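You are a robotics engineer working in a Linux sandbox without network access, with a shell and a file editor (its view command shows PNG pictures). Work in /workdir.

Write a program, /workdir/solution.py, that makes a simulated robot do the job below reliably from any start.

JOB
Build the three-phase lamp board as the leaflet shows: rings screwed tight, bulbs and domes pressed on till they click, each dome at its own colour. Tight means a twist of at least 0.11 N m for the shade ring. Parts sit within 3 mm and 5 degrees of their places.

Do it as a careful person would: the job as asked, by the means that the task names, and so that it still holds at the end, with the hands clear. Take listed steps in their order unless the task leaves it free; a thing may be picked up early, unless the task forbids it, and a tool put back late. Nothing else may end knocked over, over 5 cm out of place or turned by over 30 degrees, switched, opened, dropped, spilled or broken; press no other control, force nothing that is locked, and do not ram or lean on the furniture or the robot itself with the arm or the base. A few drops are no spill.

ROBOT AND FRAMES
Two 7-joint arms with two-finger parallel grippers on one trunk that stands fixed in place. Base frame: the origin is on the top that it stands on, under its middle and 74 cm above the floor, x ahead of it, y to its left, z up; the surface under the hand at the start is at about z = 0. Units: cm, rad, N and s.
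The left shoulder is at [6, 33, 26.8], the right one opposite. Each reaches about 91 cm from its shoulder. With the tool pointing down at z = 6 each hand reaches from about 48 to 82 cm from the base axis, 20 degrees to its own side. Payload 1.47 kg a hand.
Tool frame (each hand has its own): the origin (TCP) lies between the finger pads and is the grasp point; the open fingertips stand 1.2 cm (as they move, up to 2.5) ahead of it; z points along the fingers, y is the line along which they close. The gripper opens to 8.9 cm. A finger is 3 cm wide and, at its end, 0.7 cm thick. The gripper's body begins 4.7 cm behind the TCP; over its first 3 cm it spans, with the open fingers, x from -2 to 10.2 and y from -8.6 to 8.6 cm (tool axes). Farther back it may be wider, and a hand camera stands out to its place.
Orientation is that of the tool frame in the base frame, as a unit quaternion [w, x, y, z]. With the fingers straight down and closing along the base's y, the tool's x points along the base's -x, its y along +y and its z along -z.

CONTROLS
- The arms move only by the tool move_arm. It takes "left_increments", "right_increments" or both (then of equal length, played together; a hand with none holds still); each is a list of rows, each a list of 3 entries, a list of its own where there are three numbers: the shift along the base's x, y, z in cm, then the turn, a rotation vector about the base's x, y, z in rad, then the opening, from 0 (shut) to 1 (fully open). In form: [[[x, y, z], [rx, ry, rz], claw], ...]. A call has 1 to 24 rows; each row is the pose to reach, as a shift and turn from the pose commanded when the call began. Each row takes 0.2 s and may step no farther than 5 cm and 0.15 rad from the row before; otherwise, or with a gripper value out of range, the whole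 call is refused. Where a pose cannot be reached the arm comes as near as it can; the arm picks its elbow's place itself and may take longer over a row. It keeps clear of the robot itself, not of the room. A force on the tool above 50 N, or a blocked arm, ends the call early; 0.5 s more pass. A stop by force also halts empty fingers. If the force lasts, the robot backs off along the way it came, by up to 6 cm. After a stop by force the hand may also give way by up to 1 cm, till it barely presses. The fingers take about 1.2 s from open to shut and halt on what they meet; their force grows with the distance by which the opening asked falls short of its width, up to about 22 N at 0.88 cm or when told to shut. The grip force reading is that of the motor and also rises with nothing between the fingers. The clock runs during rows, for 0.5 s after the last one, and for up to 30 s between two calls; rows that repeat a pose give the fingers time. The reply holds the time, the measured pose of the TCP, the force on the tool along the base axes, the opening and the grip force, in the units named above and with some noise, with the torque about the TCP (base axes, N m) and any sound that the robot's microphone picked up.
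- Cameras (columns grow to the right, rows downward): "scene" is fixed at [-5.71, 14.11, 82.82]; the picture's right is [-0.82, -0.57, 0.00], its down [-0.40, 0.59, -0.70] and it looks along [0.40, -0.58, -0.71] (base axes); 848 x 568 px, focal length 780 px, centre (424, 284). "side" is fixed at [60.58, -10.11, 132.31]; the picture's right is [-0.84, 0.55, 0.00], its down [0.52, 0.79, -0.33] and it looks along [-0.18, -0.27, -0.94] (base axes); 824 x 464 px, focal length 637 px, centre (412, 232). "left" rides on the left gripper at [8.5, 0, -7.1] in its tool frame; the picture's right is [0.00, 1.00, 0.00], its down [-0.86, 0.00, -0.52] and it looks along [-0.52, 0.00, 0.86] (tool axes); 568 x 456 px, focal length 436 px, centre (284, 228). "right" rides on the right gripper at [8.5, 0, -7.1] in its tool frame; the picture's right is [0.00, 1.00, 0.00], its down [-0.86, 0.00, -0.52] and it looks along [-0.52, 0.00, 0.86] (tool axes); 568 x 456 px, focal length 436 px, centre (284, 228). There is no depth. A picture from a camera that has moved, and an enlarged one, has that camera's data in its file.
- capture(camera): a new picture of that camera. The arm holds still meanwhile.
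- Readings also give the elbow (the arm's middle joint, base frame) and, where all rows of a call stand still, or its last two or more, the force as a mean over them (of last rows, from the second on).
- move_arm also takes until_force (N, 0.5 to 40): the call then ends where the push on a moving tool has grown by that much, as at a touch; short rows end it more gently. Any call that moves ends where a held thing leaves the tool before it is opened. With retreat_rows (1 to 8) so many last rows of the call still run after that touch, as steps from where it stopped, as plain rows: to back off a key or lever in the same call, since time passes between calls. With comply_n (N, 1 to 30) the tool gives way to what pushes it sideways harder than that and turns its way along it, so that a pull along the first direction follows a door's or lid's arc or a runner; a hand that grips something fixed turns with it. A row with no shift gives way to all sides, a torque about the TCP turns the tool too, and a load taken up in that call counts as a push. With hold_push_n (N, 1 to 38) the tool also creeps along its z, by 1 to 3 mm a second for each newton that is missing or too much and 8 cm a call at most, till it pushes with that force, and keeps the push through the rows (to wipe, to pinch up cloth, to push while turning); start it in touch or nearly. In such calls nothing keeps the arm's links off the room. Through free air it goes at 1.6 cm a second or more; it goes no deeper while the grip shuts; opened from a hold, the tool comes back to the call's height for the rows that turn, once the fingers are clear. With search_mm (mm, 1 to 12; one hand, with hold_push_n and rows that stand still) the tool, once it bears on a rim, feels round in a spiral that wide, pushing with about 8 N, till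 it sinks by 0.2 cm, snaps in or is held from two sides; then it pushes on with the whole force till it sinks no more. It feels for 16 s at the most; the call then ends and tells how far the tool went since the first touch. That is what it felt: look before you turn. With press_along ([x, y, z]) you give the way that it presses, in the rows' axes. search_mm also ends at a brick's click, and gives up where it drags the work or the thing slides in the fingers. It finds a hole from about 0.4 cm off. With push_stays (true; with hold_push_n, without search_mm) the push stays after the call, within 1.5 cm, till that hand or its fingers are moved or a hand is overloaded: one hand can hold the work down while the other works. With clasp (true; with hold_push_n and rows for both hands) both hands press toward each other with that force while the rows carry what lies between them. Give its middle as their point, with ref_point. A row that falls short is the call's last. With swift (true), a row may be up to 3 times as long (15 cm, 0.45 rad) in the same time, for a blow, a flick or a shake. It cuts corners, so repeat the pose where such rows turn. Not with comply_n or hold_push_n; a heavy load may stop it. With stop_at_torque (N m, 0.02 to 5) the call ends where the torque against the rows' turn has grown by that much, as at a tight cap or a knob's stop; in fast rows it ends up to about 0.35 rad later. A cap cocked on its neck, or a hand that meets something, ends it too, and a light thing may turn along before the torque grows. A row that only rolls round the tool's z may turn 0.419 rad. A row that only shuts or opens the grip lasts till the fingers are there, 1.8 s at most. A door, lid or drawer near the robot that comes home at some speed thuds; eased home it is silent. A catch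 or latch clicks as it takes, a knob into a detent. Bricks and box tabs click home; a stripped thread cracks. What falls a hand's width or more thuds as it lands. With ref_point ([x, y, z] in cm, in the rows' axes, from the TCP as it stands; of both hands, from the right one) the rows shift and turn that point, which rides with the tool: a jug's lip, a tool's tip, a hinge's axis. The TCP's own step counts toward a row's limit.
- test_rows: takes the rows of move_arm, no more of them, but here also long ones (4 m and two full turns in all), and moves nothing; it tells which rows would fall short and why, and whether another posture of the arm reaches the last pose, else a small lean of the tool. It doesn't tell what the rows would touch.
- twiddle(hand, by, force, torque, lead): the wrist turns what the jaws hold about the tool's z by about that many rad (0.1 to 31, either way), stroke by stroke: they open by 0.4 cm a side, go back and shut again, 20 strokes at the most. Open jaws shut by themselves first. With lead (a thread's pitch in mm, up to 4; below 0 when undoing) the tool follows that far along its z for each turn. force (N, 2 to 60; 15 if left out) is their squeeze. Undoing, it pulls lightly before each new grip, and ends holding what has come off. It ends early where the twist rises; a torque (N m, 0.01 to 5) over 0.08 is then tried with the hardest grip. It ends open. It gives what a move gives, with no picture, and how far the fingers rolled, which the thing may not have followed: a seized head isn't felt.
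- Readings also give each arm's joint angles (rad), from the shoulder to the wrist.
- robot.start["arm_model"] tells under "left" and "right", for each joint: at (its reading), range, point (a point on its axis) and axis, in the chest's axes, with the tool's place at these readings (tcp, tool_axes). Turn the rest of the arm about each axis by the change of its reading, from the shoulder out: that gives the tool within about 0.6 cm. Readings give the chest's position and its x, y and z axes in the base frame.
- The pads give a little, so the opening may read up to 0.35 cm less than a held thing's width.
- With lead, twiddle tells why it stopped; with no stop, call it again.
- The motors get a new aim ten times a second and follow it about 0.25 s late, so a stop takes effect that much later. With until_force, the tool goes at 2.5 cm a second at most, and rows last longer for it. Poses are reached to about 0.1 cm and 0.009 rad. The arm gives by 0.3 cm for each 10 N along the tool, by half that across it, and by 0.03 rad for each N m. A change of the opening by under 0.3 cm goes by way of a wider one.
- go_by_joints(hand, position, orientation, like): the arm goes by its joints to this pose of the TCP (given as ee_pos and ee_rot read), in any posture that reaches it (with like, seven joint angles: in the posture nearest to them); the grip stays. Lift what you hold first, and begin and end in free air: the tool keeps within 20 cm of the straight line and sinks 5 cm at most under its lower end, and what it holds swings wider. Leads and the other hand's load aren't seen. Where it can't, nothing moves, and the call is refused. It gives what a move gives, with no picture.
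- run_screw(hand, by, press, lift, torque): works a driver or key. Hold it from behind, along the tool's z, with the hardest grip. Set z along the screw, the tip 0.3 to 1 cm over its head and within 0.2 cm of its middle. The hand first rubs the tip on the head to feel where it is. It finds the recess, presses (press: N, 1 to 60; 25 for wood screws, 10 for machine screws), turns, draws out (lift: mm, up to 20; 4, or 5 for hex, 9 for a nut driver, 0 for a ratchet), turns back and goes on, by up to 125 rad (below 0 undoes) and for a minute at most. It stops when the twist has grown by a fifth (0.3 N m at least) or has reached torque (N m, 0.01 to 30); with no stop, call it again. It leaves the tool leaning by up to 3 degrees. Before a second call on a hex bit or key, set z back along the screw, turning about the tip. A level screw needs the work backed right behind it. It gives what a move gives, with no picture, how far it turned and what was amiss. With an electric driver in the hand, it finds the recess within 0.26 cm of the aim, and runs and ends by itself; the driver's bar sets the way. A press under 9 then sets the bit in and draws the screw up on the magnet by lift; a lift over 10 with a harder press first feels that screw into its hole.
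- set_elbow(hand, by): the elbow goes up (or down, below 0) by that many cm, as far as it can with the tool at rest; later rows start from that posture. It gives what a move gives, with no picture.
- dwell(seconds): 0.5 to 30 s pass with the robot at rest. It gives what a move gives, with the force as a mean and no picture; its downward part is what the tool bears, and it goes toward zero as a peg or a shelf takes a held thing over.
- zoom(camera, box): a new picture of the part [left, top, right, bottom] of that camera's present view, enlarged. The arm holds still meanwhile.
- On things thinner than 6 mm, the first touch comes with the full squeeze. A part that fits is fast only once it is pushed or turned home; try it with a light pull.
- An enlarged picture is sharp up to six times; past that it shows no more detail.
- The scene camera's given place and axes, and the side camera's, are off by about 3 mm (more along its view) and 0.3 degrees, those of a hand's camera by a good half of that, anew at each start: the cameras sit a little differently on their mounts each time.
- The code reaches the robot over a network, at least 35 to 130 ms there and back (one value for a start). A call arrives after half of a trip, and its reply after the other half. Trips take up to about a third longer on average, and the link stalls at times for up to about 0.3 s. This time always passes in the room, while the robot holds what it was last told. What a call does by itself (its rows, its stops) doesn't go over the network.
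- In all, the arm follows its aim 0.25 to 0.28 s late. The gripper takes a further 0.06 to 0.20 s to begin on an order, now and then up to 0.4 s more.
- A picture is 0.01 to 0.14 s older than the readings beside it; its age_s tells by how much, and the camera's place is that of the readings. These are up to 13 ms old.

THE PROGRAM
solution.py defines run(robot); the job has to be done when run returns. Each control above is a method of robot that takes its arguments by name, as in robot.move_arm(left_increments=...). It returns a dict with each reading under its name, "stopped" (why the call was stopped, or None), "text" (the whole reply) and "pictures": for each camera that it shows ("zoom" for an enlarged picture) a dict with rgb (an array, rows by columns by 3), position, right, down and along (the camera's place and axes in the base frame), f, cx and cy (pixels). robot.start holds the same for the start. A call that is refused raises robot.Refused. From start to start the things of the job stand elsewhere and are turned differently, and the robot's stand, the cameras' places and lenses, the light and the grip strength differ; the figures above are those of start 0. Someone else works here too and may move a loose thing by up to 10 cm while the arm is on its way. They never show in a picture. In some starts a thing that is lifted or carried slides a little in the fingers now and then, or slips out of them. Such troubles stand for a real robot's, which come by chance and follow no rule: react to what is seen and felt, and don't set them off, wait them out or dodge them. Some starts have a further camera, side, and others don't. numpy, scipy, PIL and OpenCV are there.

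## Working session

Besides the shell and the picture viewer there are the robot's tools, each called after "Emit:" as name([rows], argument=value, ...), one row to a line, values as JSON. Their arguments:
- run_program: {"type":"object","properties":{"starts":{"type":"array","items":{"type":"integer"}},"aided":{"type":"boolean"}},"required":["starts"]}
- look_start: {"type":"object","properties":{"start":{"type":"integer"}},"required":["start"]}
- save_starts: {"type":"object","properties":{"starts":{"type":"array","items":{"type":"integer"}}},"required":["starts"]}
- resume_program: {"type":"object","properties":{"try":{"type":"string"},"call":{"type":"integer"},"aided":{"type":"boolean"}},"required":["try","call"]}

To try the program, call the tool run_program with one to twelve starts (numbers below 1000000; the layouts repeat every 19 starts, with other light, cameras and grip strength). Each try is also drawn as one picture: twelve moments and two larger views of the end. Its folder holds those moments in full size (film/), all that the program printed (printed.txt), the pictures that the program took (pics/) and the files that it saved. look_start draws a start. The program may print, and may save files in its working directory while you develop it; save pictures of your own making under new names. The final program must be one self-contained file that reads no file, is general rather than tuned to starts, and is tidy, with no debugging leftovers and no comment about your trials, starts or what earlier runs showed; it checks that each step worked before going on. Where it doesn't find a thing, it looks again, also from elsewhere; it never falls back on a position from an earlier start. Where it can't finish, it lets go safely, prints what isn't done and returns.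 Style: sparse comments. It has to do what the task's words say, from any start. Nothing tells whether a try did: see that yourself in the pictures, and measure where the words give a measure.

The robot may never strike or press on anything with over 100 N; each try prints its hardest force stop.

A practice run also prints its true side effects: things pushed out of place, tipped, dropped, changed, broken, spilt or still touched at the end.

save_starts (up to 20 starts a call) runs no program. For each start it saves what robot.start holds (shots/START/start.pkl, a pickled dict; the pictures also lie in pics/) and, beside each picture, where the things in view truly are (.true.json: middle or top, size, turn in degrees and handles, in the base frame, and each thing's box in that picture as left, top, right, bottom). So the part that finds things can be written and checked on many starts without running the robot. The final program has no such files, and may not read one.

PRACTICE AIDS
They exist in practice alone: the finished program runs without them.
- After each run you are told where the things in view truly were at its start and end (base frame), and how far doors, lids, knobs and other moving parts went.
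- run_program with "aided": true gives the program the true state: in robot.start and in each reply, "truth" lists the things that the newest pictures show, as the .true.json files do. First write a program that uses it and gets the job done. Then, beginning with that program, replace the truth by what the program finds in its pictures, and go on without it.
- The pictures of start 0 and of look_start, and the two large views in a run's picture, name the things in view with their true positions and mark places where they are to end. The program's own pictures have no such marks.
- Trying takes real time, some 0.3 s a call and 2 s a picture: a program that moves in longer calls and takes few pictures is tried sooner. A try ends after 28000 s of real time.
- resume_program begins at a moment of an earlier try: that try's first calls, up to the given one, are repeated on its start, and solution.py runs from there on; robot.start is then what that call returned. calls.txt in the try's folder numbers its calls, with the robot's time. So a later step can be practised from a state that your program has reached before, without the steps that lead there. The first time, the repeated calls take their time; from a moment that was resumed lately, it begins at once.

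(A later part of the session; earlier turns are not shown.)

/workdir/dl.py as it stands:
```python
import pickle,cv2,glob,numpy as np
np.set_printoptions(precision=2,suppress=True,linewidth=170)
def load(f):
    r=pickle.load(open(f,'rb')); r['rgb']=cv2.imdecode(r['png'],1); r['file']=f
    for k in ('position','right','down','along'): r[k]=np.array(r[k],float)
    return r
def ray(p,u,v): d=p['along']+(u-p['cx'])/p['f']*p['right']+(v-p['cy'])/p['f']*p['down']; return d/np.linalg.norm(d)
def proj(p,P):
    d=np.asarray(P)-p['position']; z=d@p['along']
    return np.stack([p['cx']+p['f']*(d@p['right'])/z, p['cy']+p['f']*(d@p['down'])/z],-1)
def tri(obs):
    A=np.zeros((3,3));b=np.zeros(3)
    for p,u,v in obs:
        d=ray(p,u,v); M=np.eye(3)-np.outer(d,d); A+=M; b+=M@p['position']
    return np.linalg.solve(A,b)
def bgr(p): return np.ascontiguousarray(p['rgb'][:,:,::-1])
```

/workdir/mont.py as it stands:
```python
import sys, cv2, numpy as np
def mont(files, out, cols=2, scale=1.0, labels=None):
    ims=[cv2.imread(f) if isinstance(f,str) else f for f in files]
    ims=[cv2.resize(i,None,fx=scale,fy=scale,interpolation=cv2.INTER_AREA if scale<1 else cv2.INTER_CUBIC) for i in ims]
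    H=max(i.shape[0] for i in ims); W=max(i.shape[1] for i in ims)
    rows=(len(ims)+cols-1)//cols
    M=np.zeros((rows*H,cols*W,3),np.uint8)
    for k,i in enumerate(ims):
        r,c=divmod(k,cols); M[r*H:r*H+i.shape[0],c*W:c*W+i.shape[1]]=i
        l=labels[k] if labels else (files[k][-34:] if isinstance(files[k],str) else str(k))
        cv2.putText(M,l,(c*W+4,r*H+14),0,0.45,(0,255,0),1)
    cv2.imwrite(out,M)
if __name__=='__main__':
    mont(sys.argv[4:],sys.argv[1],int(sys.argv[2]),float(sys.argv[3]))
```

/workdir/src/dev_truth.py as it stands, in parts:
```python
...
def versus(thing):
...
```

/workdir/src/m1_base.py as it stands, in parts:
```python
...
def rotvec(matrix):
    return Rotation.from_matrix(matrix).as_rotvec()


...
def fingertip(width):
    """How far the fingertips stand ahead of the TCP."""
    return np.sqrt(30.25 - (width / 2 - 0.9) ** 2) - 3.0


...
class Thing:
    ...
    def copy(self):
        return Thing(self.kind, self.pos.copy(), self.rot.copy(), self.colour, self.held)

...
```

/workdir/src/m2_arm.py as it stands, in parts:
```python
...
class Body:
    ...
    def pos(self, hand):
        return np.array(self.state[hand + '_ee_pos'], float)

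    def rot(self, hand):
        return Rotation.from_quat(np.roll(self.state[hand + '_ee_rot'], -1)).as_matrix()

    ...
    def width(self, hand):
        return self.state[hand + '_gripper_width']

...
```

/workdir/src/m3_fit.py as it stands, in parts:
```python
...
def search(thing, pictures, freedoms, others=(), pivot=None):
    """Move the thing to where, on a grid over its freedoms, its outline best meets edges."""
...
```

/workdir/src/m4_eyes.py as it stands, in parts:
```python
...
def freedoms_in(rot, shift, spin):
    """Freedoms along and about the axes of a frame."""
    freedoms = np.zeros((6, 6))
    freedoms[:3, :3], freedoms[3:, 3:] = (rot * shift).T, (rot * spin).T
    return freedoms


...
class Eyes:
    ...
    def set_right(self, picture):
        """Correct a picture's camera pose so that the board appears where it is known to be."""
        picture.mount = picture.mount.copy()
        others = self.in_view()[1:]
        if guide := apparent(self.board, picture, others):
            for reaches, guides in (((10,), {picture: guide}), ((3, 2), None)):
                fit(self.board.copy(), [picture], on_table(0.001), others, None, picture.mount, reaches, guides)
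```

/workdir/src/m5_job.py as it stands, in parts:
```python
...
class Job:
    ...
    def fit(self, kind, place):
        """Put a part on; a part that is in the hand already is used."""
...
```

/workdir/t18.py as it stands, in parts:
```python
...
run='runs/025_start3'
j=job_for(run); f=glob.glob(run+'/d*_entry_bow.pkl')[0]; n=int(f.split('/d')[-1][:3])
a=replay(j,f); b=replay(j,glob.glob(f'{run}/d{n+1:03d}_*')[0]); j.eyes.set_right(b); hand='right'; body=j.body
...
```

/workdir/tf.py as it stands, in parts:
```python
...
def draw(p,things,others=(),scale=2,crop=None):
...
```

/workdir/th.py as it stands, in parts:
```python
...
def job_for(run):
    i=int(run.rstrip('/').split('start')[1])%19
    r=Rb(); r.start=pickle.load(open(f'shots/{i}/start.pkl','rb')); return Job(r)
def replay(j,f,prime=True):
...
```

Emit:
run_program(starts=[106,110,111,112,113,114,115,116,117,118,119,120], aided=true)

```text
start 106: the program ran to its end; ended at 881 s after 630 calls; force stops 0; side effects: none; picture: runs/035_start106/film.png
truly, at the start (base frame, cm): lamp board middle [31.4, -19.5, 3.5], turned -90.0 degrees; front plate middle [20.5, -15.5, 1.4], turned -95.0 degrees; guard bow middle [30.9, -38.1, 6.6], turned -2.0 degrees; shade ring middle [18.1, 1.6, 0.6], turned -165.0 degrees; push-in bulb middle [29.4, -4.8, 2.3], turned -156.0 degrees; red lamp dome middle [26.5, 6.0, 2.9], turned 120.0 degrees; shade ring middle [36.5, 1.4, 0.6], turned -163.0 degrees; push-in bulb middle [42.8, -17.7, 2.7], turned -92.0 degrees; yellow lamp dome middle [48.2, 11.2, 2.9], turned 82.0 degrees; shade ring middle [42.9, -2.3, 0.6], turned -10.0 degrees; push-in bulb middle [41.0, -28.8, 2.3], turned 8.0 degrees; blue lamp dome middle [9.2, -1.0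, 2.9], turned 41.0 degrees; guard stand middle [30.9, -38.1, 1.8], turned -2.0 degrees; fuse holder middle [30.5, 17.0, 0.9], turned -87.0 degrees; lamp board leaflet middle [57.2, -15.0, 13.3], turned -90.0 degrees; fan regulator middle [40.0, 24.3, 2.0], turned -90.0 degrees
truly, at the end (base frame, cm): lamp board middle [31.6, -20.0, 3.5], turned -90.0 degrees; front plate middle [31.5, -20.0, 4.2], turned -90.0 degrees; guard bow middle [31.7, -19.9, 7.7], turned 90.0 degrees; shade ring middle [31.6, -26.0, 5.0], turned -162.0 degrees; push-in bulb middle [31.5, -14.0, 8.0], turned -155.0 degrees; red lamp dome middle [31.5, -14.0, 8.6], turned 91.0 degrees; shade ring middle [31.5, -14.0, 5.0], turned 171.0 degrees; push-in bulb middle [31.6, -20.0, 8.0], turned -107.0 degrees; yellow lamp dome middle [31.6, -20.0, 8.6], turned 53.0 degrees; shade ring middle [31.6, -20.0, 5.0], turned -39.0 degrees; push-in bulb middle [31.6, -26.0, 8.0], turned 23.0 degrees; blue lamp dome middle [31.6, -26.0, 8.6], turned 11.0 degrees; stock carton middle [5.0, -67.0, 44.0], turned -180.0 degrees
The lamp board is built.

start 110: the program ran to its end; ended at 902 s after 600 calls; force stops 0; side effects: none; picture: runs/035_start110/film.png
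truly, at the start (base frame, cm): lamp board middle [34.7, -30.6, 3.5], turned -90.0 degrees; front plate middle [19.4, -31.3, 1.4], turned -78.0 degrees; guard bow middle [24.6, -49.1, 6.6], turned -2.0 degrees; shade ring middle [7.0, -17.3, 0.6], turned 92.0 degrees; push-in bulb middle [43.3, -15.1, 2.3], turned 67.0 degrees; red lamp dome middle [35.1, -1.8, 2.9], turned -125.0 degrees; shade ring middle [23.5, -9.8, 0.6], turned -86.0 degrees; push-in bulb middle [48.1, -35.0, 2.7], turned -92.0 degrees; yellow lamp dome middle [44.2, 2.0, 2.9], turned -81.0 degrees; shade ring middle [36.5, -12.3, 0.6], turned 71.0 degrees; push-in bulb middle [42.9, -40.5, 2.3], turned 58.0 degrees; blue lamp dome middle [26.4, 0.7, 2.9], turned 99.0 degrees; lamp board leaflet middle [62.0, -26.0, 13.3], turned -91.0 degrees; fuse holder middle [35.5, 7.0, 0.9], turned -87.0 degrees; bulb block middle [48.1, -35.0, 0.7], turned -92.0 degrees; guard stand middle [24.6, -49.1, 1.8], turned -2.0 degrees
truly, at the end (base frame, cm): lamp board middle [34.8, -31.0, 3.5], turned -90.0 degrees; front plate middle [34.8, -31.0, 4.2], turned -91.0 degrees; guard bow middle [34.8, -31.0, 7.7], turned 90.0 degrees; shade ring middle [34.8, -37.0, 5.0], turned 48.0 degrees; push-in bulb middle [34.9, -25.0, 8.0], turned 6.0 degrees; red lamp dome middle [34.9, -25.0, 8.6], turned -170.0 degrees; shade ring middle [34.8, -31.0, 5.0], turned -153.0 degrees; push-in bulb middle [34.8, -37.0, 8.0], turned -107.0 degrees; yellow lamp dome middle [34.8, -31.0, 8.6], turned -97.0 degrees; shade ring middle [34.9, -25.0, 5.0], turned 43.0 degrees; push-in bulb middle [34.8, -31.0, 8.0], turned 72.0 degrees; blue lamp dome middle [34.8, -37.0, 8.6], turned 39.0 degrees
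truly, parts that move: 6 A stock carton lid turns from 0 (shut) to 170 (open) degrees: -0 at the start, -0 to -0 on the way, -0 at the end
The lamp board is built.

start 111: the program ran to its end; ended at 1023 s after 709 calls; force stops 0; side effects: none; picture: runs/035_start111/film.png
truly, at the start (base frame, cm): lamp board middle [30.3, -12.1, 3.5], turned -92.0 degrees; front plate middle [19.8, -12.8, 1.4], turned -90.0 degrees; guard bow middle [28.0, -31.9, 6.6], turned -11.0 degrees; shade ring middle [4.7, -10.9, 0.6], turned -120.0 degrees; push-in bulb middle [40.7, -3.1, 2.3], turned 15.0 degrees; red lamp dome middle [31.1, 14.9, 2.9], turned -175.0 degrees; shade ring middle [28.0, 4.7, 0.6], turned -29.0 degrees; push-in bulb middle [40.1, -15.7, 2.7], turned -83.0 degrees; yellow lamp dome middle [38.5, 13.9, 2.9], turned 28.0 degrees; shade ring middle [39.8, 2.9, 0.6], turned 159.0 degrees; push-in bulb middle [40.8, -21.2, 2.7], turned -83.0 degrees; blue lamp dome middle [9.0, 8.9, 2.9], turned -144.0 degrees; lamp board leaflet middle [56.3, -6.9, 13.3], turned -88.0 degrees; guard stand middle [28.0, -31.9, 1.8], turned -11.0 degrees; bulb block middle [40.1, -15.7, 0.7], turned -83.0 degrees; fuse holder middle [30.5, 22.0, 0.9], turned -87.0 degrees
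truly, at the end (base frame, cm): lamp board middle [30.0, -12.0, 3.5], turned -92.0 degrees; front plate middle [30.0, -12.0, 4.2], turned -92.0 degrees; guard bow middle [29.8, -12.0, 7.7], turned 88.0 degrees; shade ring middle [29.8, -18.0, 5.0], turned -60.0 degrees; push-in bulb middle [30.3, -6.0, 8.0], turned -3.0 degrees; red lamp dome middle [30.3, -6.0, 8.6], turned 167.0 degrees; shade ring middle [30.3, -6.0, 5.0], turned -43.0 degrees; push-in bulb middle [30.0, -12.0, 8.0], turned -85.0 degrees; yellow lamp dome middle [30.0, -12.0, 8.6], turned 26.0 degrees; shade ring middle [30.0, -12.0, 5.0], turned 130.0 degrees; push-in bulb middle [29.8, -18.0, 8.0], turned -101.0 degrees; blue lamp dome middle [29.8, -18.0, 8.6], turned 108.0 degrees; stock carton middle [5.0, -62.0, 44.0], turned -180.0 degrees
Trouble: the legs of the bow miss their holes
Trouble: the legs of the bow miss their holes
The lamp board is built.

start 112: the program ran to its end; ended at 894 s after 626 calls; force stops 0; side effects: none; picture: runs/035_start112/film.png
truly, at the start (base frame, cm): lamp board middle [34.7, -21.6, 3.5], turned -89.0 degrees; front plate middle [23.2, -22.5, 1.4], turned -92.0 degrees; guard bow middle [29.7, -40.8, 6.6], turned 5.0 degrees; shade ring middle [16.6, -3.3, 0.6], turned 106.0 degrees; push-in bulb middle [37.0, -6.2, 2.3], turned 178.0 degrees; red lamp dome middle [33.1, 4.8, 2.9], turned -97.0 degrees; shade ring middle [31.2, -1.9, 0.6], turned 57.0 degrees; push-in bulb middle [42.2, -7.0, 2.3], turned 101.0 degrees; yellow lamp dome middle [51.2, 7.1, 2.9], turned 74.0 degrees; shade ring middle [39.3, 2.6, 0.6], turned -161.0 degrees; push-in bulb middle [47.0, -32.4, 2.3], turned 53.0 degrees; blue lamp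 dome middle [23.6, -4.0, 2.9], turned 56.0 degrees; lamp board leaflet middle [63.5, -18.5, 13.3], turned -89.0 degrees; fuse holder middle [35.5, 17.0, 0.9], turned -87.0 degrees; guard stand middle [29.7, -40.8, 1.8], turned 5.0 degrees; bulb block middle [46.5, -19.5, 0.7], turned -90.0 degrees
truly, at the end (base frame, cm): lamp board middle [35.0, -22.1, 3.5], turned -88.0 degrees; front plate middle [35.0, -22.1, 4.2], turned -88.0 degrees; guard bow middle [35.1, -22.0, 7.7], turned -88.0 degrees; shade ring middle [35.2, -28.1, 5.0], turned 107.0 degrees; push-in bulb middle [34.8, -16.1, 8.0], turned 165.0 degrees; red lamp dome middle [34.8, -16.1, 8.6], turned -110.0 degrees; shade ring middle [34.8, -16.1, 5.0], turned 33.0 degrees; push-in bulb middle [35.2, -28.1, 8.0], turned 133.0 degrees; yellow lamp dome middle [35.0, -22.1, 8.6], turned 61.0 degrees; shade ring middle [35.0, -22.1, 5.0], turned 174.0 degrees; blue lamp dome middle [35.2, -28.1, 8.6], turned 29.0 degrees; 6 A stock carton lid middle [10.0, -66.3, 47.2], turned to -0.0 degrees (shut 0.0, open 170.0); stock carton middle [10.0, -67.0, 44.0], turned -180.0 degrees
truly, parts that move: 6 A stock carton lid turns from 0 (shut) to 170 (open) degrees: -0 at the start, -0 to -0 on the way, -0 at the end
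The lamp board is built.

start 113: the program ran to its end; ended at 884 s after 634 calls; force stops 0; side effects: none; picture: runs/035_start113/film.png
truly, at the start (base frame, cm): lamp board middle [36.8, -19.6, 3.5], turned -95.0 degrees; front plate middle [20.4, -18.9, 1.4], turned -101.0 degrees; guard bow middle [30.1, -38.0, 6.6], turned -9.0 degrees; shade ring middle [21.8, 6.1, 0.6], turned -146.0 degrees; push-in bulb middle [40.1, -3.2, 2.3], turned 106.0 degrees; red lamp dome middle [36.1, 4.5, 2.9], turned 146.0 degrees; shade ring middle [28.8, 0.3, 0.6], turned -74.0 degrees; push-in bulb middle [48.5, -22.0, 2.7], turned -88.0 degrees; yellow lamp dome middle [47.7, 2.8, 2.9], turned -176.0 degrees; shade ring middle [48.9, -7.4, 0.6], turned -79.0 degrees; push-in bulb middle [48.6, -27.5, 2.7], turned -88.0 degrees; blue lamp dome middle [13.2, 8.6, 2.9], turned -64.0 degrees; lamp board leaflet middle [62.6, -21.0, 13.3], turned -90.0 degrees; bulb block middle [48.5, -22.0, 0.7], turned -88.0 degrees; fuse holder middle [35.5, 17.0, 0.9], turned -87.0 degrees; guard stand middle [30.1, -38.0, 1.8], turned -9.0 degrees
truly, at the end (base frame, cm): lamp board middle [36.7, -19.9, 3.5], turned -96.0 degrees; front plate middle [36.7, -19.9, 4.2], turned -96.0 degrees; guard bow middle [36.7, -19.9, 7.7], turned 84.0 degrees; shade ring middle [36.1, -25.9, 5.0], turned -172.0 degrees; push-in bulb middle [37.3, -13.9, 8.0], turned 101.0 degrees; red lamp dome middle [37.3, -13.9, 8.6], turned 126.0 degrees; shade ring middle [36.7, -19.9, 5.0], turned -92.0 degrees; push-in bulb middle [36.7, -19.9, 8.0], turned -80.0 degrees; yellow lamp dome middle [36.7, -19.9, 8.6], turned -137.0 degrees; shade ring middle [37.3, -13.9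, 5.0], turned -98.0 degrees; push-in bulb middle [36.1, -25.9, 8.0], turned -64.0 degrees; blue lamp dome middle [36.1, -25.9, 8.6], turned -83.0 degrees
The lamp board is built.

start 114: the program ran to its end; ended at 863 s after 591 calls; force stops 0; side effects: none; picture: runs/035_start114/film.png
truly, at the start (base frame, cm): lamp board middle [37.2, -51.3, 3.5], turned -86.0 degrees; front plate middle [19.2, -50.3, 1.4], turned -57.0 degrees; guard bow middle [29.4, -69.2, 6.6], turned 9.0 degrees; shade ring middle [19.1, -33.3, 0.6], turned -42.0 degrees; push-in bulb middle [47.8, -39.8, 2.3], turned -165.0 degrees; red lamp dome middle [42.0, -26.4, 2.9], turned 138.0 degrees; shade ring middle [31.6, -34.4, 0.6], turned -69.0 degrees; push-in bulb middle [49.5, -48.5, 2.3], turned -38.0 degrees; yellow lamp dome middle [48.0, -20.8, 2.9], turned 88.0 degrees; shade ring middle [48.7, -34.0, 0.6], turned 84.0 degrees; push-in bulb middle [46.5, -55.0, 2.7], turned -90.0 degrees; blue lamp dome middle [30.8, -26.3, 2.9], turned -155.0 degrees; fan regulator middle [45.0, -5.7, 2.0], turned -90.0 degrees; switchboard leaflet middle [61.9, 14.5, 13.3], turned -90.0 degrees; clip-in socket middle [35.5, -5.7, 0.8], turned -93.0 degrees; wide purple switchboard middle [36.5, 14.5, 2.5], turned -90.0 degrees
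truly, at the end (base frame, cm): lamp board middle [37.8, -51.4, 3.5], turned -86.0 degrees; front plate middle [37.7, -51.3, 4.2], turned 94.0 degrees; guard bow middle [37.8, -51.3, 7.7], turned 94.0 degrees; shade ring middle [38.1, -57.3, 5.0], turned -128.0 degrees; push-in bulb middle [37.4, -45.4, 8.0], turned -176.0 degrees; red lamp dome middle [37.4, -45.4, 8.6], turned 111.0 degrees; shade ring middle [37.4, -45.4, 5.0], turned -106.0 degrees; push-in bulb middle [38.1, -57.3, 8.0], turned -49.0 degrees; yellow lamp dome middle [37.8, -51.4, 8.6], turned 47.0 degrees; shade ring middle [37.8, -51.4, 5.0], turned 45.0 degrees; push-in bulb middle [37.8, -51.4, 8.0], turned -87.0 degrees; blue lamp dome middle [38.1, -57.3, 8.6], turned 148.0 degrees
The lamp board is built.

start 115: the program ran to its end; ended at 945 s after 664 calls; force stops 0; side effects: none; picture: runs/035_start115/film.png
truly, at the start (base frame, cm): lamp board middle [30.1, -17.3, 3.5], turned -92.0 degrees; front plate middle [15.4, -16.6, 1.4], turned -102.0 degrees; guard bow middle [29.1, -34.7, 6.6], turned -1.0 degrees; shade ring middle [17.5, 0.8, 0.6], turned 20.0 degrees; push-in bulb middle [38.6, -12.2, 2.3], turned 81.0 degrees; red lamp dome middle [41.4, 16.5, 2.9], turned -79.0 degrees; shade ring middle [31.8, 6.5, 0.6], turned -27.0 degrees; push-in bulb middle [45.6, -16.0, 2.3], turned 150.0 degrees; yellow lamp dome middle [44.0, 10.5, 2.9], turned 69.0 degrees; shade ring middle [39.7, -1.2, 0.6], turned 74.0 degrees; push-in bulb middle [43.6, -25.8, 2.3], turned -126.0 degrees; blue lamp dome middle [16.2, 11.9, 2.9], turned 15.0 degrees; lamp board leaflet middle [58.4, -14.5, 13.3], turned -90.0 degrees; bulb block middle [41.5, -14.5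, 0.7], turned -90.0 degrees; guard stand middle [29.1, -34.7, 1.8], turned -1.0 degrees; fuse holder middle [30.5, 22.0, 0.9], turned -87.0 degrees
truly, at the end (base frame, cm): lamp board middle [30.6, -17.8, 3.5], turned -93.0 degrees; front plate middle [30.6, -17.8, 4.2], turned -93.0 degrees; guard bow middle [30.5, -17.7, 7.7], turned 87.0 degrees; shade ring middle [30.6, -17.8, 5.0], turned 18.0 degrees; push-in bulb middle [30.9, -11.8, 8.0], turned 79.0 degrees; red lamp dome middle [30.9, -11.8, 8.6], turned -113.0 degrees; shade ring middle [30.2, -23.7, 5.0], turned -133.0 degrees; push-in bulb middle [30.6, -17.8, 8.0], turned 132.0 degrees; yellow lamp dome middle [30.6, -17.8, 8.6], turned 51.0 degrees; shade ring middle [30.9, -11.8, 5.0], turned 44.0 degrees; push-in bulb middle [30.2, -23.7, 8.0], turned -159.0 degrees; blue lamp dome middle [30.2, -23.7, 8.6], turned -94.0 degrees; stock carton middle [5.0, -62.0, 44.0], turned -180.0 degrees
The lamp board is built.

start 116: the program ran to its end; ended at 864 s after 617 calls; force stops 0; side effects: none; picture: runs/035_start116/film.png
truly, at the start (base frame, cm): lamp board middle [35.7, -19.0, 3.5], turned -92.0 degrees; front plate middle [19.2, -20.0, 1.4], turned -94.0 degrees; guard bow middle [38.7, -38.4, 6.6], turned -15.0 degrees; shade ring middle [10.7, -4.7, 0.6], turned -112.0 degrees; push-in bulb middle [45.3, -11.7, 2.3], turned -51.0 degrees; red lamp dome middle [29.0, -2.1, 2.9], turned -112.0 degrees; shade ring middle [26.6, -10.5, 0.6], turned -91.0 degrees; push-in bulb middle [45.2, -20.7, 2.7], turned -85.0 degrees; yellow lamp dome middle [43.5, 6.8, 2.9], turned -89.0 degrees; shade ring middle [38.5, -3.1, 0.6], turned -118.0 degrees;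 push-in bulb middle [50.5, -26.6, 2.3], turned 155.0 degrees; blue lamp dome middle [34.5, 6.1, 2.9], turned -28.0 degrees; guard stand middle [38.7, -38.4, 1.8], turned -15.0 degrees; lamp board leaflet middle [63.4, -19.5, 13.3], turned -90.0 degrees; fuse holder middle [35.5, 17.0, 0.9], turned -87.0 degrees; bulb block middle [45.2, -20.7, 0.7], turned -85.0 degrees
truly, at the end (base frame, cm): lamp board middle [35.6, -19.1, 3.5], turned -92.0 degrees; front plate middle [35.5, -19.1, 4.2], turned -92.0 degrees; guard bow middle [35.4, -19.0, 7.7], turned 88.0 degrees; shade ring middle [35.4, -25.1, 5.0], turned -38.0 degrees; push-in bulb middle [35.8, -13.1, 8.0], turned -53.0 degrees; red lamp dome middle [35.8, -13.1, 8.6], turned -129.0 degrees; shade ring middle [35.8, -13.1, 5.0], turned -90.0 degrees; push-in bulb middle [35.6, -19.1, 8.0], turned -88.0 degrees; yellow lamp dome middle [35.6, -19.1, 8.6], turned -121.0 degrees; shade ring middle [35.6, -19.1, 5.0], turned -148.0 degrees; push-in bulb middle [35.4, -25.1, 8.0], turned 154.0 degrees; blue lamp dome middle [35.4, -25.1, 8.6], turned -29.0 degrees; 6 A stock carton lid middle [10.0, -66.3, 47.2], turned to -0.0 degrees (shut 0.0, open 170.0); stock carton middle [10.0, -67.0, 44.0], turned -180.0 degrees
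truly, parts that move: 6 A stock carton lid turns from 0 (shut) to 170 (open) degrees: -0 at the start, -0 to -0 on the way, -0 at the end
The lamp board is built.

start 117: the program ran to its end; ended at 1026 s after 719 calls; force stops 0; side effects: none; picture: runs/035_start117/film.png
truly, at the start (base frame, cm): lamp board middle [35.1, -22.0, 3.5], turned -94.0 degrees; front plate middle [19.7, -18.5, 1.4], turned -87.0 degrees; guard bow middle [34.2, -40.5, 6.6], turned -10.0 degrees; shade ring middle [12.5, -7.6, 0.6], turned -9.0 degrees; push-in bulb middle [50.7, -12.7, 2.3], turned -117.0 degrees; red lamp dome middle [40.2, 8.6, 2.9], turned 128.0 degrees; shade ring middle [28.1, -1.8, 0.6], turned 53.0 degrees; push-in bulb middle [50.5, -18.1, 2.3], turned -95.0 degrees; yellow lamp dome middle [55.0, 8.1, 2.9], turned -153.0 degrees; shade ring middle [46.1, 1.2, 0.6], turned -117.0 degrees; push-in bulb middle [43.2, -22.2, 2.3], turned 180.0 degrees; blue lamp dome middle [22.3, 5.1, 2.9], turned -99.0 degrees; fuse holder middle [35.5, 17.0, 0.9], turned -87.0 degrees; fan regulator middle [45.0, 24.3, 2.0], turned -90.0 degrees; guard stand middle [34.2, -40.5, 1.8], turned -10.0 degrees; bulb block middle [45.6, -17.3, 0.7], turned -85.0 degrees
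truly, at the end (base frame, cm): lamp board middle [34.9, -22.4, 3.5], turned -93.0 degrees; front plate middle [34.9, -22.3, 4.2], turned -94.0 degrees; guard bow middle [34.9, -22.3, 7.7], turned 86.0 degrees; shade ring middle [34.6, -28.3, 5.0], turned -49.0 degrees; push-in bulb middle [34.6, -28.3, 8.0], turned -136.0 degrees; red lamp dome middle [35.3, -16.4, 8.6], turned 110.0 degrees; shade ring middle [35.3, -16.4, 5.0], turned 31.0 degrees; push-in bulb middle [34.9, -22.4, 8.0], turned -84.0 degrees; yellow lamp dome middle [34.9, -22.4, 8.6], turned 167.0 degrees; shade ring middle [34.9, -22.4, 5.0], turned -149.0 degrees; push-in bulb middle [35.3, -16.4, 8.0], turned -169.0 degrees; blue lamp dome middle [34.6, -28.3, 8.6], turned -141.0 degrees; 6 A stock carton lid middle [10.0, -66.3, 47.2], turned to -0.0 degrees (shut 0.0, open 170.0); stock carton middle [10.0, -67.0, 44.0], turned -180.0 degrees
truly, parts that move: 6 A stock carton lid turns from 0 (shut) to 170 (open) degrees: -0 at the start, -0 to -0 on the way, -0 at the end
Trouble: stopped in row 6 (right hand): the held thing left the tool; the commanded pose is now the measured one
Trouble: stopped (left hand): the held thing left the tool; the commanded pose is now the measured one
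The lamp board is built.

start 118: the program ran to its end; ended at 900 s after 631 calls; force stops 0; side effects: none; picture: runs/035_start118/film.png
truly, at the start (base frame, cm): lamp board middle [35.9, -29.0, 3.5], turned -82.0 degrees; front plate middle [19.2, -29.7, 1.4], turned -91.0 degrees; guard bow middle [24.0, -48.3, 6.6], turned -13.0 degrees; shade ring middle [14.9, -12.0, 0.6], turned 102.0 degrees; push-in bulb middle [50.9, -23.2, 2.3], turned -18.0 degrees; red lamp dome middle [34.7, -3.3, 2.9], turned 178.0 degrees; shade ring middle [38.9, -11.2, 0.6], turned -113.0 degrees; push-in bulb middle [50.6, -31.6, 2.3], turned 140.0 degrees; yellow lamp dome middle [48.7, -4.2, 2.9], turned 128.0 degrees; shade ring middle [46.8, -13.1, 0.6], turned -156.0 degrees; push-in bulb middle [45.6, -46.8, 2.3], turned 62.0 degrees; blue lamp dome middle [27.6, -8.8, 2.9], turned 159.0 degrees; fuse holder middle [35.5, 7.0, 0.9], turned -87.0 degrees; guard stand middle [24.0, -48.3, 1.8], turned -13.0 degrees; neon indicator middle [26.0, 7.0, 1.1], turned -94.0 degrees; bulb block middle [46.5, -29.5, 0.7], turned -90.0 degrees
truly, at the end (base frame, cm): lamp board middle [36.3, -28.9, 3.5], turned -83.0 degrees; front plate middle [36.3, -28.8, 4.2], turned -84.0 degrees; guard bow middle [36.2, -28.9, 7.7], turned 97.0 degrees; shade ring middle [37.0, -34.8, 5.0], turned -54.0 degrees; push-in bulb middle [35.6, -22.9, 8.0], turned -54.0 degrees; red lamp dome middle [35.6, -22.9, 8.6], turned -146.0 degrees; shade ring middle [35.6, -22.9, 5.0], turned -159.0 degrees; push-in bulb middle [36.3, -28.9, 8.0], turned 130.0 degrees; yellow lamp dome middle [36.3, -28.9, 8.6], turned 59.0 degrees; shade ring middle [36.3, -28.9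, 5.0], turned -177.0 degrees; push-in bulb middle [37.0, -34.8, 8.0], turned 69.0 degrees; blue lamp dome middle [37.0, -34.8, 8.6], turned 121.0 degrees
The lamp board is built.

start 119: the program ran to its end; ended at 877 s after 594 calls; force stops 0; side effects: none; picture: runs/035_start119/film.png
truly, at the start (base frame, cm): lamp board middle [34.4, -16.3, 3.5], turned -93.0 degrees; front plate middle [21.1, -12.5, 1.4], turned -87.0 degrees; guard bow middle [33.6, -36.6, 6.6], turned 1.0 degrees; shade ring middle [22.8, 5.6, 0.6], turned -119.0 degrees; push-in bulb middle [46.2, -4.8, 2.3], turned 34.0 degrees; red lamp dome middle [43.1, 12.7, 2.9], turned 86.0 degrees; shade ring middle [33.7, 1.1, 0.6], turned -11.0 degrees; push-in bulb middle [45.1, -19.0, 2.7], turned -97.0 degrees; yellow lamp dome middle [53.1, 17.3, 2.9], turned -92.0 degrees; shade ring middle [47.0, 2.2, 0.6], turned 135.0 degrees; push-in bulb middle [44.5, -24.5, 2.7], turned -97.0 degrees; blue lamp dome middle [31.6, 11.9, 2.9], turned -77.0 degrees; bulb block middle [45.1, -19.0, 0.7], turned -97.0 degrees; guard stand middle [33.6, -36.6, 1.8], turned 1.0 degrees; fuse holder middle [35.5, 22.0, 0.9], turned -87.0 degrees; lamp board leaflet middle [63.4, -14.5, 13.3], turned -90.0 degrees
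truly, at the end (base frame, cm): lamp board middle [34.5, -17.0, 3.5], turned -94.0 degrees; front plate middle [34.5, -17.0, 4.2], turned -94.0 degrees; guard bow middle [34.5, -17.0, 7.7], turned 86.0 degrees; shade ring middle [34.1, -22.9, 5.0], turned -148.0 degrees; push-in bulb middle [34.9, -11.0, 8.0], turned 15.0 degrees; red lamp dome middle [34.9, -11.0, 8.6], turned 53.0 degrees; shade ring middle [34.9, -11.0, 5.0], turned -24.0 degrees; push-in bulb middle [34.5, -17.0, 8.0], turned -100.0 degrees; yellow lamp dome middle [34.5, -17.0, 8.6], turned -141.0 degrees; shade ring middle [34.5, -17.0, 5.0], turned 105.0 degrees; push-in bulb middle [34.1, -22.9, 8.0], turned -100.0 degrees; blue lamp dome middle [34.1, -22.9, 8.6], turned -95.0 degrees
The lamp board is built.

start 120: the program ran to its end; ended at 900 s after 634 calls; force stops 0; side effects: none; picture: runs/035_start120/film.png
truly, at the start (base frame, cm): lamp board middle [32.3, -16.8, 3.5], turned -91.0 degrees; front plate middle [15.9, -14.1, 1.4], turned -107.0 degrees; guard bow middle [34.8, -36.5, 6.6], turned 3.0 degrees; shade ring middle [12.8, 6.0, 0.6], turned -120.0 degrees; push-in bulb middle [44.1, -6.8, 2.3], turned -32.0 degrees; red lamp dome middle [23.0, 10.1, 2.9], turned -92.0 degrees; shade ring middle [31.8, 5.2, 0.6], turned 38.0 degrees; push-in bulb middle [44.9, -13.6, 2.3], turned 150.0 degrees; yellow lamp dome middle [33.9, 12.1, 2.9], turned -4.0 degrees; shade ring middle [43.5, 2.8, 0.6], turned -68.0 degrees; push-in bulb middle [41.1, -18.3, 2.7], turned -89.0 degrees; blue lamp dome middle [8.0, 15.3, 2.9], turned -104.0 degrees; lamp board leaflet middle [58.4, -13.6, 13.3], turned -91.0 degrees; bulb block middle [41.0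, -12.8, 0.7], turned -89.0 degrees; guard stand middle [34.8, -36.5, 1.8], turned 3.0 degrees; fuse holder middle [30.5, 22.0, 0.9], turned -87.0 degrees
truly, at the end (base frame, cm): lamp board middle [32.9, -16.7, 3.5], turned -91.0 degrees; front plate middle [32.9, -16.7, 4.2], turned -91.0 degrees; guard bow middle [32.9, -16.6, 7.7], turned 89.0 degrees; shade ring middle [32.8, -22.7, 5.0], turned -121.0 degrees; push-in bulb middle [32.8, -22.7, 8.0], turned -49.0 degrees; red lamp dome middle [33.1, -10.7, 8.6], turned -109.0 degrees; shade ring middle [33.1, -10.7, 5.0], turned 11.0 degrees; push-in bulb middle [32.9, -16.7, 8.0], turned 133.0 degrees; yellow lamp dome middle [32.9, -16.7, 8.6], turned -5.0 degrees; shade ring middle [32.9, -16.7, 5.0], turned -95.0 degrees; push-in bulb middle [33.1, -10.7, 8.0], turned -90.0 degrees; blue lamp dome middle [32.8, -22.7, 8.6], turned 104.0 degrees; 6 A stock carton lid middle [5.0, -61.3, 47.2], turned to -0.0 degrees (shut 0.0, open 170.0); stock carton middle [5.0, -62.0, 44.0], turned -180.0 degrees
truly, parts that move: 6 A stock carton lid turns from 0 (shut) to 170 (open) degrees: -0 at the start, -0 to -0 on the way, -0 at the end
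The lamp board is built.
```

```bash
cd /workdir; grep -H -E "TROUBLE|FAILED|MISSING|refused|thud|NoWay|EXCEPTION" runs/035_*/log.txt | cut -c5-170; echo; for r in runs/035_*; do echo ${r:9} $(grep "eased" $r/log.txt | tail -1 | sed 's/.*eased//') $(grep "  check" $r/log.txt | tail -1 | sed 's/.*yaw \(.*\) tilt \(.*\) | err.*tilt/tilt \2 true/'); done; grep -c snap runs/035_*/log.txt | cut -c10- | tr '\n' ' '
```

```text
/035_start111/log.txt:[594 889s] TROUBLE the legs of the bow miss their holes
/035_start111/log.txt:[620 922s] TROUBLE the legs of the bow miss their holes
/035_start113/log.txt:[265 423s]   refine FAILED [0.02 1.   1.   0.28] ring [21.76  6.13  0.  ] yaw 0.0 tilt 0.0 | err [-9.04 -0.77  0.  ] yaw -143.0 tilt 0 BIGERR
/035_start114/log.txt:[235 402s]   refine FAILED [0.01 1.   1.   0.48] ring [ 19.1  -33.31   0.  ] yaw 0.0 tilt 0.0 | err [4.4  7.49 0.  ] yaw -43.0 tilt 0 BIGERR
/035_start117/log.txt:[46 80s] TROUBLE stopped in row 6 (right hand): the held thing left the tool; the commanded pose is now the measured one
/035_start117/log.txt:[311 500s]        go_by_joints {'stopped': 'stopped (left hand): the held thing left the tool; the commanded pose is now the measured one', 'hea
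/035_start117/log.txt:[311 500s] TROUBLE stopped (left hand): the held thing left the tool; the commanded pose is now the measured one
/035_start118/log.txt:[79 114s]   refine FAILED [0.01 1.   1.   0.38] ring [ 38.94 -11.22   0.  ] yaw 0.0 tilt 0.0 | err [-7.86  1.88  0.  ] yaw -156.0 tilt 0 BIGERR
/035_start120/log.txt:[72 113s]   board FAILED [1.   0.04 1.   0.97] board [ 32.33 -16.83   0.  ] yaw -91.1 tilt 0.0 | err [ 0.03 -0.03 -0.  ] yaw -91.0 tilt 0
/035_start120/log.txt:[78 122s]   board FAILED [1.   0.03 1.   0.96] board [ 32.31 -16.83   0.  ] yaw -91.0 tilt 0.0 | err [ 0.01 -0.03 -0.  ] yaw -91.0 tilt 0
/035_start120/log.txt:[103 152s]   refine FAILED [0.01 1.   1.   0.33] ring [31.84  5.24  0.  ] yaw 0.0 tilt 0.0 | err [-5.76  2.24  0.  ] yaw 41.0 tilt 0 BIGERR

start106 F=[1.1, 0.2, 0.5] Mz=-0.01 w=1.68 z=14.59 tilt 1.7 true 2
start110 F=[0.7, -0.2, -0.7] Mz=0.02 w=1.78 z=14.48 tilt 0.1 true 0
start111 F=[0.9, -0.2, 0.1] Mz=0.0 w=1.66 z=14.09 tilt 1.8 true 2
start112 F=[-0.6, 0.9, -0.1] Mz=-0.01 w=1.78 z=14.77 tilt 1.3 true 1
start113 F=[0.8, -0.1, -0.3] Mz=-0.03 w=1.68 z=14.56 tilt 0.1 true 0
start114 F=[0.8, 0.6, -0.1] Mz=-0.02 w=1.69 z=14.57 tilt 0.1 true 0
start115 F=[1.1, 0.0, 0.6] Mz=0.01 w=1.77 z=14.83 tilt 1.3 true 1
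start116 F=[-0.2, -0.4, -0.4] Mz=0.01 w=1.78 z=14.74 tilt 1.2 true 1
start117 F=[0.5, 0.7, -0.3] Mz=0.0 w=1.7 z=14.52 tilt 0.2 true 0
start118 F=[0.1, 0.1, 0.5] Mz=0.03 w=1.76 z=14.4 tilt 0.7 true 1
start119 F=[0.4, 0.2, 0.2] Mz=-0.01 w=1.69 z=14.65 tilt 0.1 true 0
start120 F=[0.1, 0.6, 0.7] Mz=0.01 w=1.74 z=14.64 tilt 0.0 true 0
start106/log.txt:6 start110/log.txt:6 start111/log.txt:6 start112/log.txt:6 start113/log.txt:6 start114/log.txt:6 start115/log.txt:6 start116/log.txt:6 start117/log.txt:6 start118/log.txt:6 start119/log.txt:6 start120/log.txt:6 
```

```bash
cd /workdir && awk '/STEP fit \(.bow/{p=1} p' runs/035_start111/log.txt | cut -c1-215; echo =====; grep -B4 -A8 "TROUBLE" runs/035_start117/log.txt | grep -v "stock" | cut -c1-215
```

```text
[553 838s] STEP fit ('bow', 0.0)
[553 838s]   grasp bow [ 27.95 -31.9    0.45] right 2.3 [ 0.   0.  13.1] 3.4 [0. 0. 1.] [-0.47 -1.02  0.35  2.65  0.3   1.49 -0.11]
[558 844s]   refine [0.96 0.48 1.   0.06] bow [ 27.98 -31.89   0.45] yaw 168.7 tilt 0.0 | err [-0.02  0.01 -0.  ] yaw -11.0 tilt 0
[561 848s]   confirm [0.97 0.36 1.   0.03] [ 0.01 -0.03  0.  ] bow [ 27.99 -31.92   0.45] yaw 168.7 tilt 0.0 | err [-0.01 -0.02 -0.  ] yaw -11.0 tilt 0
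[563 851s]     grip [ 0.03  0.01 -0.18] F=[-0.3, 0.4, 0.2] Mz=0.03 w=1.35 z=13.37
[568 858s]   board [1.   0.43 1.   0.05] moved [-0.    0.04  0.  ] board [ 29.95 -12.27   0.  ] yaw -92.5 tilt 0.0 | err [-0.05  0.03 -0.  ] yaw -92.0 tilt 0
[568 858s]   hold False 0.86 0.31 [-0.01 -0.02  0.08] [-0.   -0.    0.06] bow [ 29.95 -12.31  13.16] yaw 87.4 tilt 0.1 | err [-0.05  0.    0.01] yaw 87.0 tilt 0
[572 862s]   board [1.   0.38 1.   0.04] moved [-0.   -0.01  0.  ] board [ 29.95 -12.28   0.  ] yaw -92.5 tilt 0.0 | err [-0.05  0.02 -0.  ] yaw -92.0 tilt 0
[579 870s]   side look [0.92 0.4 ] [-0.02  0.   -0.19 -0.    0.   -0.  ] [-0.63  0.24 -0.74]
[584 877s]   side look [0.94 0.41] [-0.06 -0.02 -0.08  0.    0.   -0.  ] [-0.64 -0.54 -0.55]
[586 880s]   hold True 0.81 0.36 [-0.25 -0.63 -0.12] [ 3.07 -0.62 -0.03] bow [ 29.36 -12.41   5.79] yaw 87.9 tilt 3.1 | err [-0.4  -0.15  0.03] yaw 88.0 tilt 0 BIGERR
[591 885s]     lower [-0.01  0.05  3.76] F=[-0.4, -0.3, -1.1] Mz=0.02 w=1.35 z=18.16
[592 886s]     lower [-0.01  0.02  3.38] F=[0.3, 0.6, -1.3] Mz=-0.01 w=1.35 z=17.78
[593 887s]     lower [0.02 0.08 3.07] F=[0.6, 0.0, -1.4] Mz=0.0 w=1.35 z=17.47
[594 889s]     lower [ 0.05 -0.    2.94] F=[1.1, -0.1, -0.2] Mz=-0.04 w=1.35 z=17.34
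[594 889s]     insert [ 0.05 -0.    2.94] F=[1.1, -0.1, -0.2] Mz=-0.04 w=1.35 z=17.34
[594 889s] TROUBLE the legs of the bow miss their holes
[595 891s] STEP fit ('bow', 0.0)
[598 894s]   board [1.   0.44 1.   0.05] moved [-0.    0.02  0.  ] board [ 29.94 -12.26   0.  ] yaw -92.5 tilt 0.0 | err [-0.06  0.04 -0.  ] yaw -92.0 tilt 0
[598 894s]   hold False 0.79 0.31 [ 0.01 -0.    0.1 ] [-0.    0.03  0.07] bow [ 30.01 -12.25  13.15] yaw 87.3 tilt 0.2 | err [-0.3  -0.06 -0.  ] yaw 87.0 tilt 3 BIGERR
[601 897s]   board [1.   0.39 1.   0.04] moved [-0.   -0.02  0.  ] board [ 29.94 -12.28   0.  ] yaw -92.5 tilt 0.0 | err [-0.06  0.02 -0.  ] yaw -92.0 tilt 0
[608 905s]   side look [0.93 0.4 ] [-0.02  0.01 -0.18 -0.    0.    0.  ] [-0.64  0.24 -0.73]
[613 912s]   side look [0.94 0.39] [-0.08 -0.01 -0.09 -0.    0.   -0.  ] [-0.64 -0.54 -0.55]
[615 915s]   hold True 0.8 0.4 [-0.17 -0.05 -0.14] [ 0.51 -1.21 -0.05] bow [ 29.82 -12.36   5.85] yaw 87.8 tilt 1.2 | err [-0.31 -0.15  0.1 ] yaw 88.0 tilt 3 BIGERR
[617 918s]     lower [-0.05 -0.05  3.74] F=[0.7, 0.5, -0.6] Mz=-0.03 w=1.35 z=18.09
[618 919s]     lower [-0.02  0.    3.37] F=[-0.5, -0.1, -0.7] Mz=-0.02 w=1.35 z=17.72
[619 920s]     lower [0.08 0.09 3.14] F=[0.1, 0.9, 2.4] Mz=-0.02 w=1.35 z=17.49
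[620 922s]     lower [-0.02  0.    2.98] F=[-0.1, -0.2, -0.1] Mz=0.06 w=1.35 z=17.33
[620 922s]     insert [-0.02  0.    2.98] F=[-0.1, -0.2, -0.1] Mz=0.06 w=1.35 z=17.33
[620 922s] TROUBLE the legs of the bow miss their holes
[621 924s] STEP fit ('bow', 0.0)
[624 926s]   board [1.   0.45 1.   0.05] moved [0.01 0.03 0.  ] board [ 29.95 -12.25   0.  ] yaw -92.5 tilt 0.0 | err [-0.05  0.05 -0.  ] yaw -92.0 tilt 0
[624 926s]   hold False 0.89 0.29 [ 0.05 -0.01  0.16] [-0.01 -0.01 -0.01] bow [ 29.96 -12.28  13.06] yaw 87.7 tilt 0.3 | err [-0.35 -0.05 -0.09] yaw 88.0 tilt 3 BIGERR
[628 930s]   board [0.99 0.39 1.   0.04] moved [ 0.01 -0.03  0.  ] board [ 29.97 -12.27   0.  ] yaw -92.5 tilt 0.0 | err [-0.03  0.03 -0.  ] yaw -92.0 tilt 0
[635 939s]   side look [0.94 0.4 ] [-0.04  0.01 -0.19 -0.    0.    0.  ] [-0.63  0.23 -0.74]
[640 945s]   side look [0.96 0.41] [-0.03 -0.03 -0.09 -0.    0.   -0.  ] [-0.64 -0.54 -0.55]
[642 949s]   hold True 0.8 0.4 [-0.21 -0.06 -0.21] [ 0.61 -1.07 -0.01] bow [ 29.87 -12.52   5.9 ] yaw 87.7 tilt 1.3 | err [-0.38 -0.09  0.14] yaw 88.0 tilt 3 BIGERR
[646 954s]     lower [-0.01 -0.02  3.83] F=[0.7, 0.2, -1.0] Mz=0.0 w=1.35 z=18.14
[647 955s]     lower [0.06 0.04 3.33] F=[-0.2, -0.4, -1.6] Mz=-0.03 w=1.35 z=17.64
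[648 956s]     lower [ 0.02 -0.03  3.22] F=[-0.7, -0.8, -0.1] Mz=0.0 w=1.35 z=17.53
[648 956s]     insert [ 0.02 -0.03  3.22] F=[-0.7, -0.8, -0.1] Mz=0.0 w=1.35 z=17.53
[649 958s]     insert [0.13 0.1  2.99] F=[0.5, 0.1, 7.1] Mz=-0.01 w=1.35 z=17.3
[650 969s]        move_arm {'stopped': 'stopped in row 2 (right hand): it sank and bears again, or is held from two sides; the commanded pose is now the measured one', 'the right tool went since the first touch': [-
[650 969s]     insert [-0.25 -0.48  2.14] F=[0.2, -0.1, -0.2] Mz=0.03 w=1.35 z=16.45
[651 971s]     insert [-0.18 -0.52  2.08] F=[-1.0, -4.1, 5.5] Mz=-0.02 w=1.35 z=16.39
[652 977s]        move_arm {'stopped': 'stopped in row 2 (right hand): it sank and bears again, or is held from two sides; the commanded pose is now the measured one', 'the right tool went since the first touch': [-
[652 977s]     insert [-0.27 -0.44  1.3 ] F=[0.4, -0.3, -0.8] Mz=-0.03 w=1.35 z=15.61
[653 978s]     insert [-0.12 -0.24  0.66] F=[-0.1, 3.5, 4.0] Mz=0.0 w=1.35 z=14.97
[654 981s]        move_arm {'stopped': 'stopped in row 2 (right hand): it sank and bears again, or is held from two sides; the commanded pose is now the measured one', 'the right tool went since the first touch': [0
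[654 981s]     insert [-0.08  0.26 -0.21] F=[0.9, 0.9, 0.9] Mz=0.05 w=1.35 z=14.1
[665 994s]   side look [0.91 0.37] [ 0.06 -0.12 -0.18  0.    0.    0.  ] [-0.52  0.43 -0.74]
[673 1004s]   side look [0.9  0.42] [ 0.13  0.09  0.07 -0.    0.   -0.  ] [-0.52 -0.43 -0.74]
[675 1008s]   hold True 0.85 0.3 [-0.75  0.04 -0.3 ] [-0.64 -2.1   0.03] bow [ 29.88 -12.32   1.53] yaw 87.5 tilt 0.5 | err [-0.08 -0.32 -0.02] yaw 88.0 tilt 1 BIGERR
[677 1013s]     eased F=[0.9, -0.2, 0.1] Mz=0.0 w=1.66 z=14.09
[682 1018s]   board [1.   0.47 1.   0.04] moved [-0.    0.37  0.  ] board [ 29.96 -11.9    0.  ] yaw -92.5 tilt 0.0 | err [-0.04  0.1  -0.  ] yaw -92.0 tilt 0
[682 1018s]   check 0.9 0.61 1.0 0.21 [ 0.03 -0.05] bow [ 29.98 -11.92   1.49] yaw -92.5 tilt 1.8 | err [-0.01  0.07 -0.06] yaw 88.0 tilt 2
[682 1018s] STEP leave ()
=====
[42 72s]   confirm [0.96 0.59 1.   0.02] [ 0.02 -0.04  0.  ] plate [ 19.69 -18.57   1.2 ] yaw 92.6 tilt 0.0 | err [-0.01 -0.07  0.  ] yaw -87.0 tilt 0
[42 72s]   height plate [ 19.69 -18.54   1.19] yaw 92.6 tilt 0.0 | err [-0.01 -0.04 -0.01] yaw -87.0 tilt 0
[44 76s]     grip [ 0.    0.11 -0.11] F=[0.2, 0.2, 0.1] Mz=0.0 w=5.6 z=2.98
[46 80s]        move_arm {'stopped': 'stopped in row 6 (right hand): the held thing left the tool; the commanded pose is now the measured one'}
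[46 80s] TROUBLE stopped in row 6 (right hand): the held thing left the tool; the commanded pose is now the measured one
[64 100s]   board [0.98 0.95 1.   0.02] moved [-0.02  0.02  0.  ] board [ 35.08 -21.97   0.  ] yaw -93.6 tilt 0.0 | err [-0.02  0.03 -0.  ] yaw -94.0 tilt 0
--
[301 486s]   refine [0.98 1.   1.   0.04] ring [12.45 -7.69  0.  ] yaw 0.0 tilt 0.0 | err [-0.05 -0.09  0.  ] yaw -9.0 tilt 0
[305 490s]   confirm [0.95 1.   1.   0.02] [0.06 0.   0.  ] ring [12.51 -7.69  0.  ] yaw 0.0 tilt 0.0 | err [ 0.01 -0.09  0.  ] yaw -9.0 tilt 0
[308 494s]     grip [-0.    0.05 -0.  ] F=[0.5, 0.0, 0.1] Mz=-0.02 w=3.94 z=2.64
[311 500s]        go_by_joints {'stopped': 'stopped (left hand): the held thing left the tool; the commanded pose is now the measured one', 'heard': 'thud', 'stopped (left hand)': 'the held thing left the tool; the 
[311 500s] TROUBLE stopped (left hand): the held thing left the tool; the commanded pose is now the measured one
[332 527s]   board [0.96 0.93 1.   0.03] moved [0.   0.07 0.  ] board [ 35.03 -22.22   0.  ] yaw -93.1 tilt 0.0 | err [-0.07 -0.02 -0.  ] yaw -93.0 tilt 0
```

```bash
cd /workdir && cat > t42.py <<'EOF'
from th import *
import tf
run=sys.argv[1]; k=int(sys.argv[2])
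fs=sorted(glob.glob(run+'/d*.pkl')); i=[n for n,f in enumerate(fs) if 'entry_bow' in f][k]
j=job_for(run); pics=[replay(j,f) for f in fs[i:i+3]]
for p in pics[1:]: j.eyes.set_right(p)
hand=pics[0].r['camera']; part=j.body.part[hand].copy()
others=j.room.things; tool=j.body.rot(hand); pads=j.body.pos(hand)+(fingertip(j.body.width(hand))-0.9)*tool[:,2]
fr=freedoms_in(tool,(0.5,0.15,0.5),(0.1,0.08,0.015)); slide,roll=[0,2,4],[3]; out=[]
for order in [[],[slide,roll,slide],[roll,slide,roll]]:
    probe=part.copy()
    for c in order: search(probe,pics,2.2*fr[c],others,pads)
    m=fit(probe,pics,fr,others,pads,reaches=(6,4,3,2)); out.append(probe); print(order,round(m.share,2),(probe.pos-part.pos)@tool,np.degrees(rotvec(probe.rot@part.rot.T)@tool),versus(probe))
ims=[draw(p,[t],others,2) for t in (part,out[-1]) for p in pics]
mont(ims,'v/a.png',3,0.58)
EOF
python3 t42.py runs/035_start111 0; echo; grep -l -E "held thing left|slipped" runs/0*_start*/log.txt runs/0*_start*/printed.txt 2>/dev/null | sed 's/\/[a-z]*.txt//' | sort -u | tr '\n' ' '; echo; for f in $(grep -l -E "held thing left" runs/0*_start*/log.txt); do echo $f $(awk '/STEP fit/{s=$5} /TROUBLE.*held thing left/{print s}' $f); done; ls -d runs/02[3-9]_* runs/03*_* | wc -l; python3 -c "
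import json;d=json.load(open('shots/0/pics/000_scene.true.json'));print([t for t in (d if isinstance(d,list) else d.get('things',d)) if 'bow' in str(t)])" | cut -c1-600
```

```text
[] 0.78 [ 0.03  0.08 -0.13] [-0.47  0.41 -0.03] bow [ 30.09 -12.17   5.81] yaw 87.9 tilt 0.6 | err [-0.06 -0.    0.06] yaw 88.0 tilt 0
[[0, 2, 4], [3], [0, 2, 4]] 0.78 [ 0.03  0.08 -0.13] [-0.47  0.42 -0.03] bow [ 30.09 -12.17   5.81] yaw 87.9 tilt 0.6 | err [-0.06 -0.    0.06] yaw 88.0 tilt 0
[[3], [0, 2, 4], [3]] 0.78 [ 0.03  0.08 -0.13] [-0.47  0.41 -0.03] bow [ 30.09 -12.17   5.81] yaw 87.9 tilt 0.6 | err [-0.06 -0.    0.06] yaw 88.0 tilt 0

runs/023_start13 runs/024_start3 runs/032_start48 runs/035_start117 
runs/024_start3/log.txt ('plate', ('plate',
runs/032_start48/log.txt ('plate',
runs/035_start117/log.txt ('plate', ('ring',
73
[{'name': 'guard bow', 'centre': [29.4, -69.1, 6.6], 'size': [20.2, 1.4, 12.3], 'yaw': 9.0, 'tilt': 0, 'foot_top_z': [0.4, 12.7], 'box': [486, 181, 581, 226]}]
```

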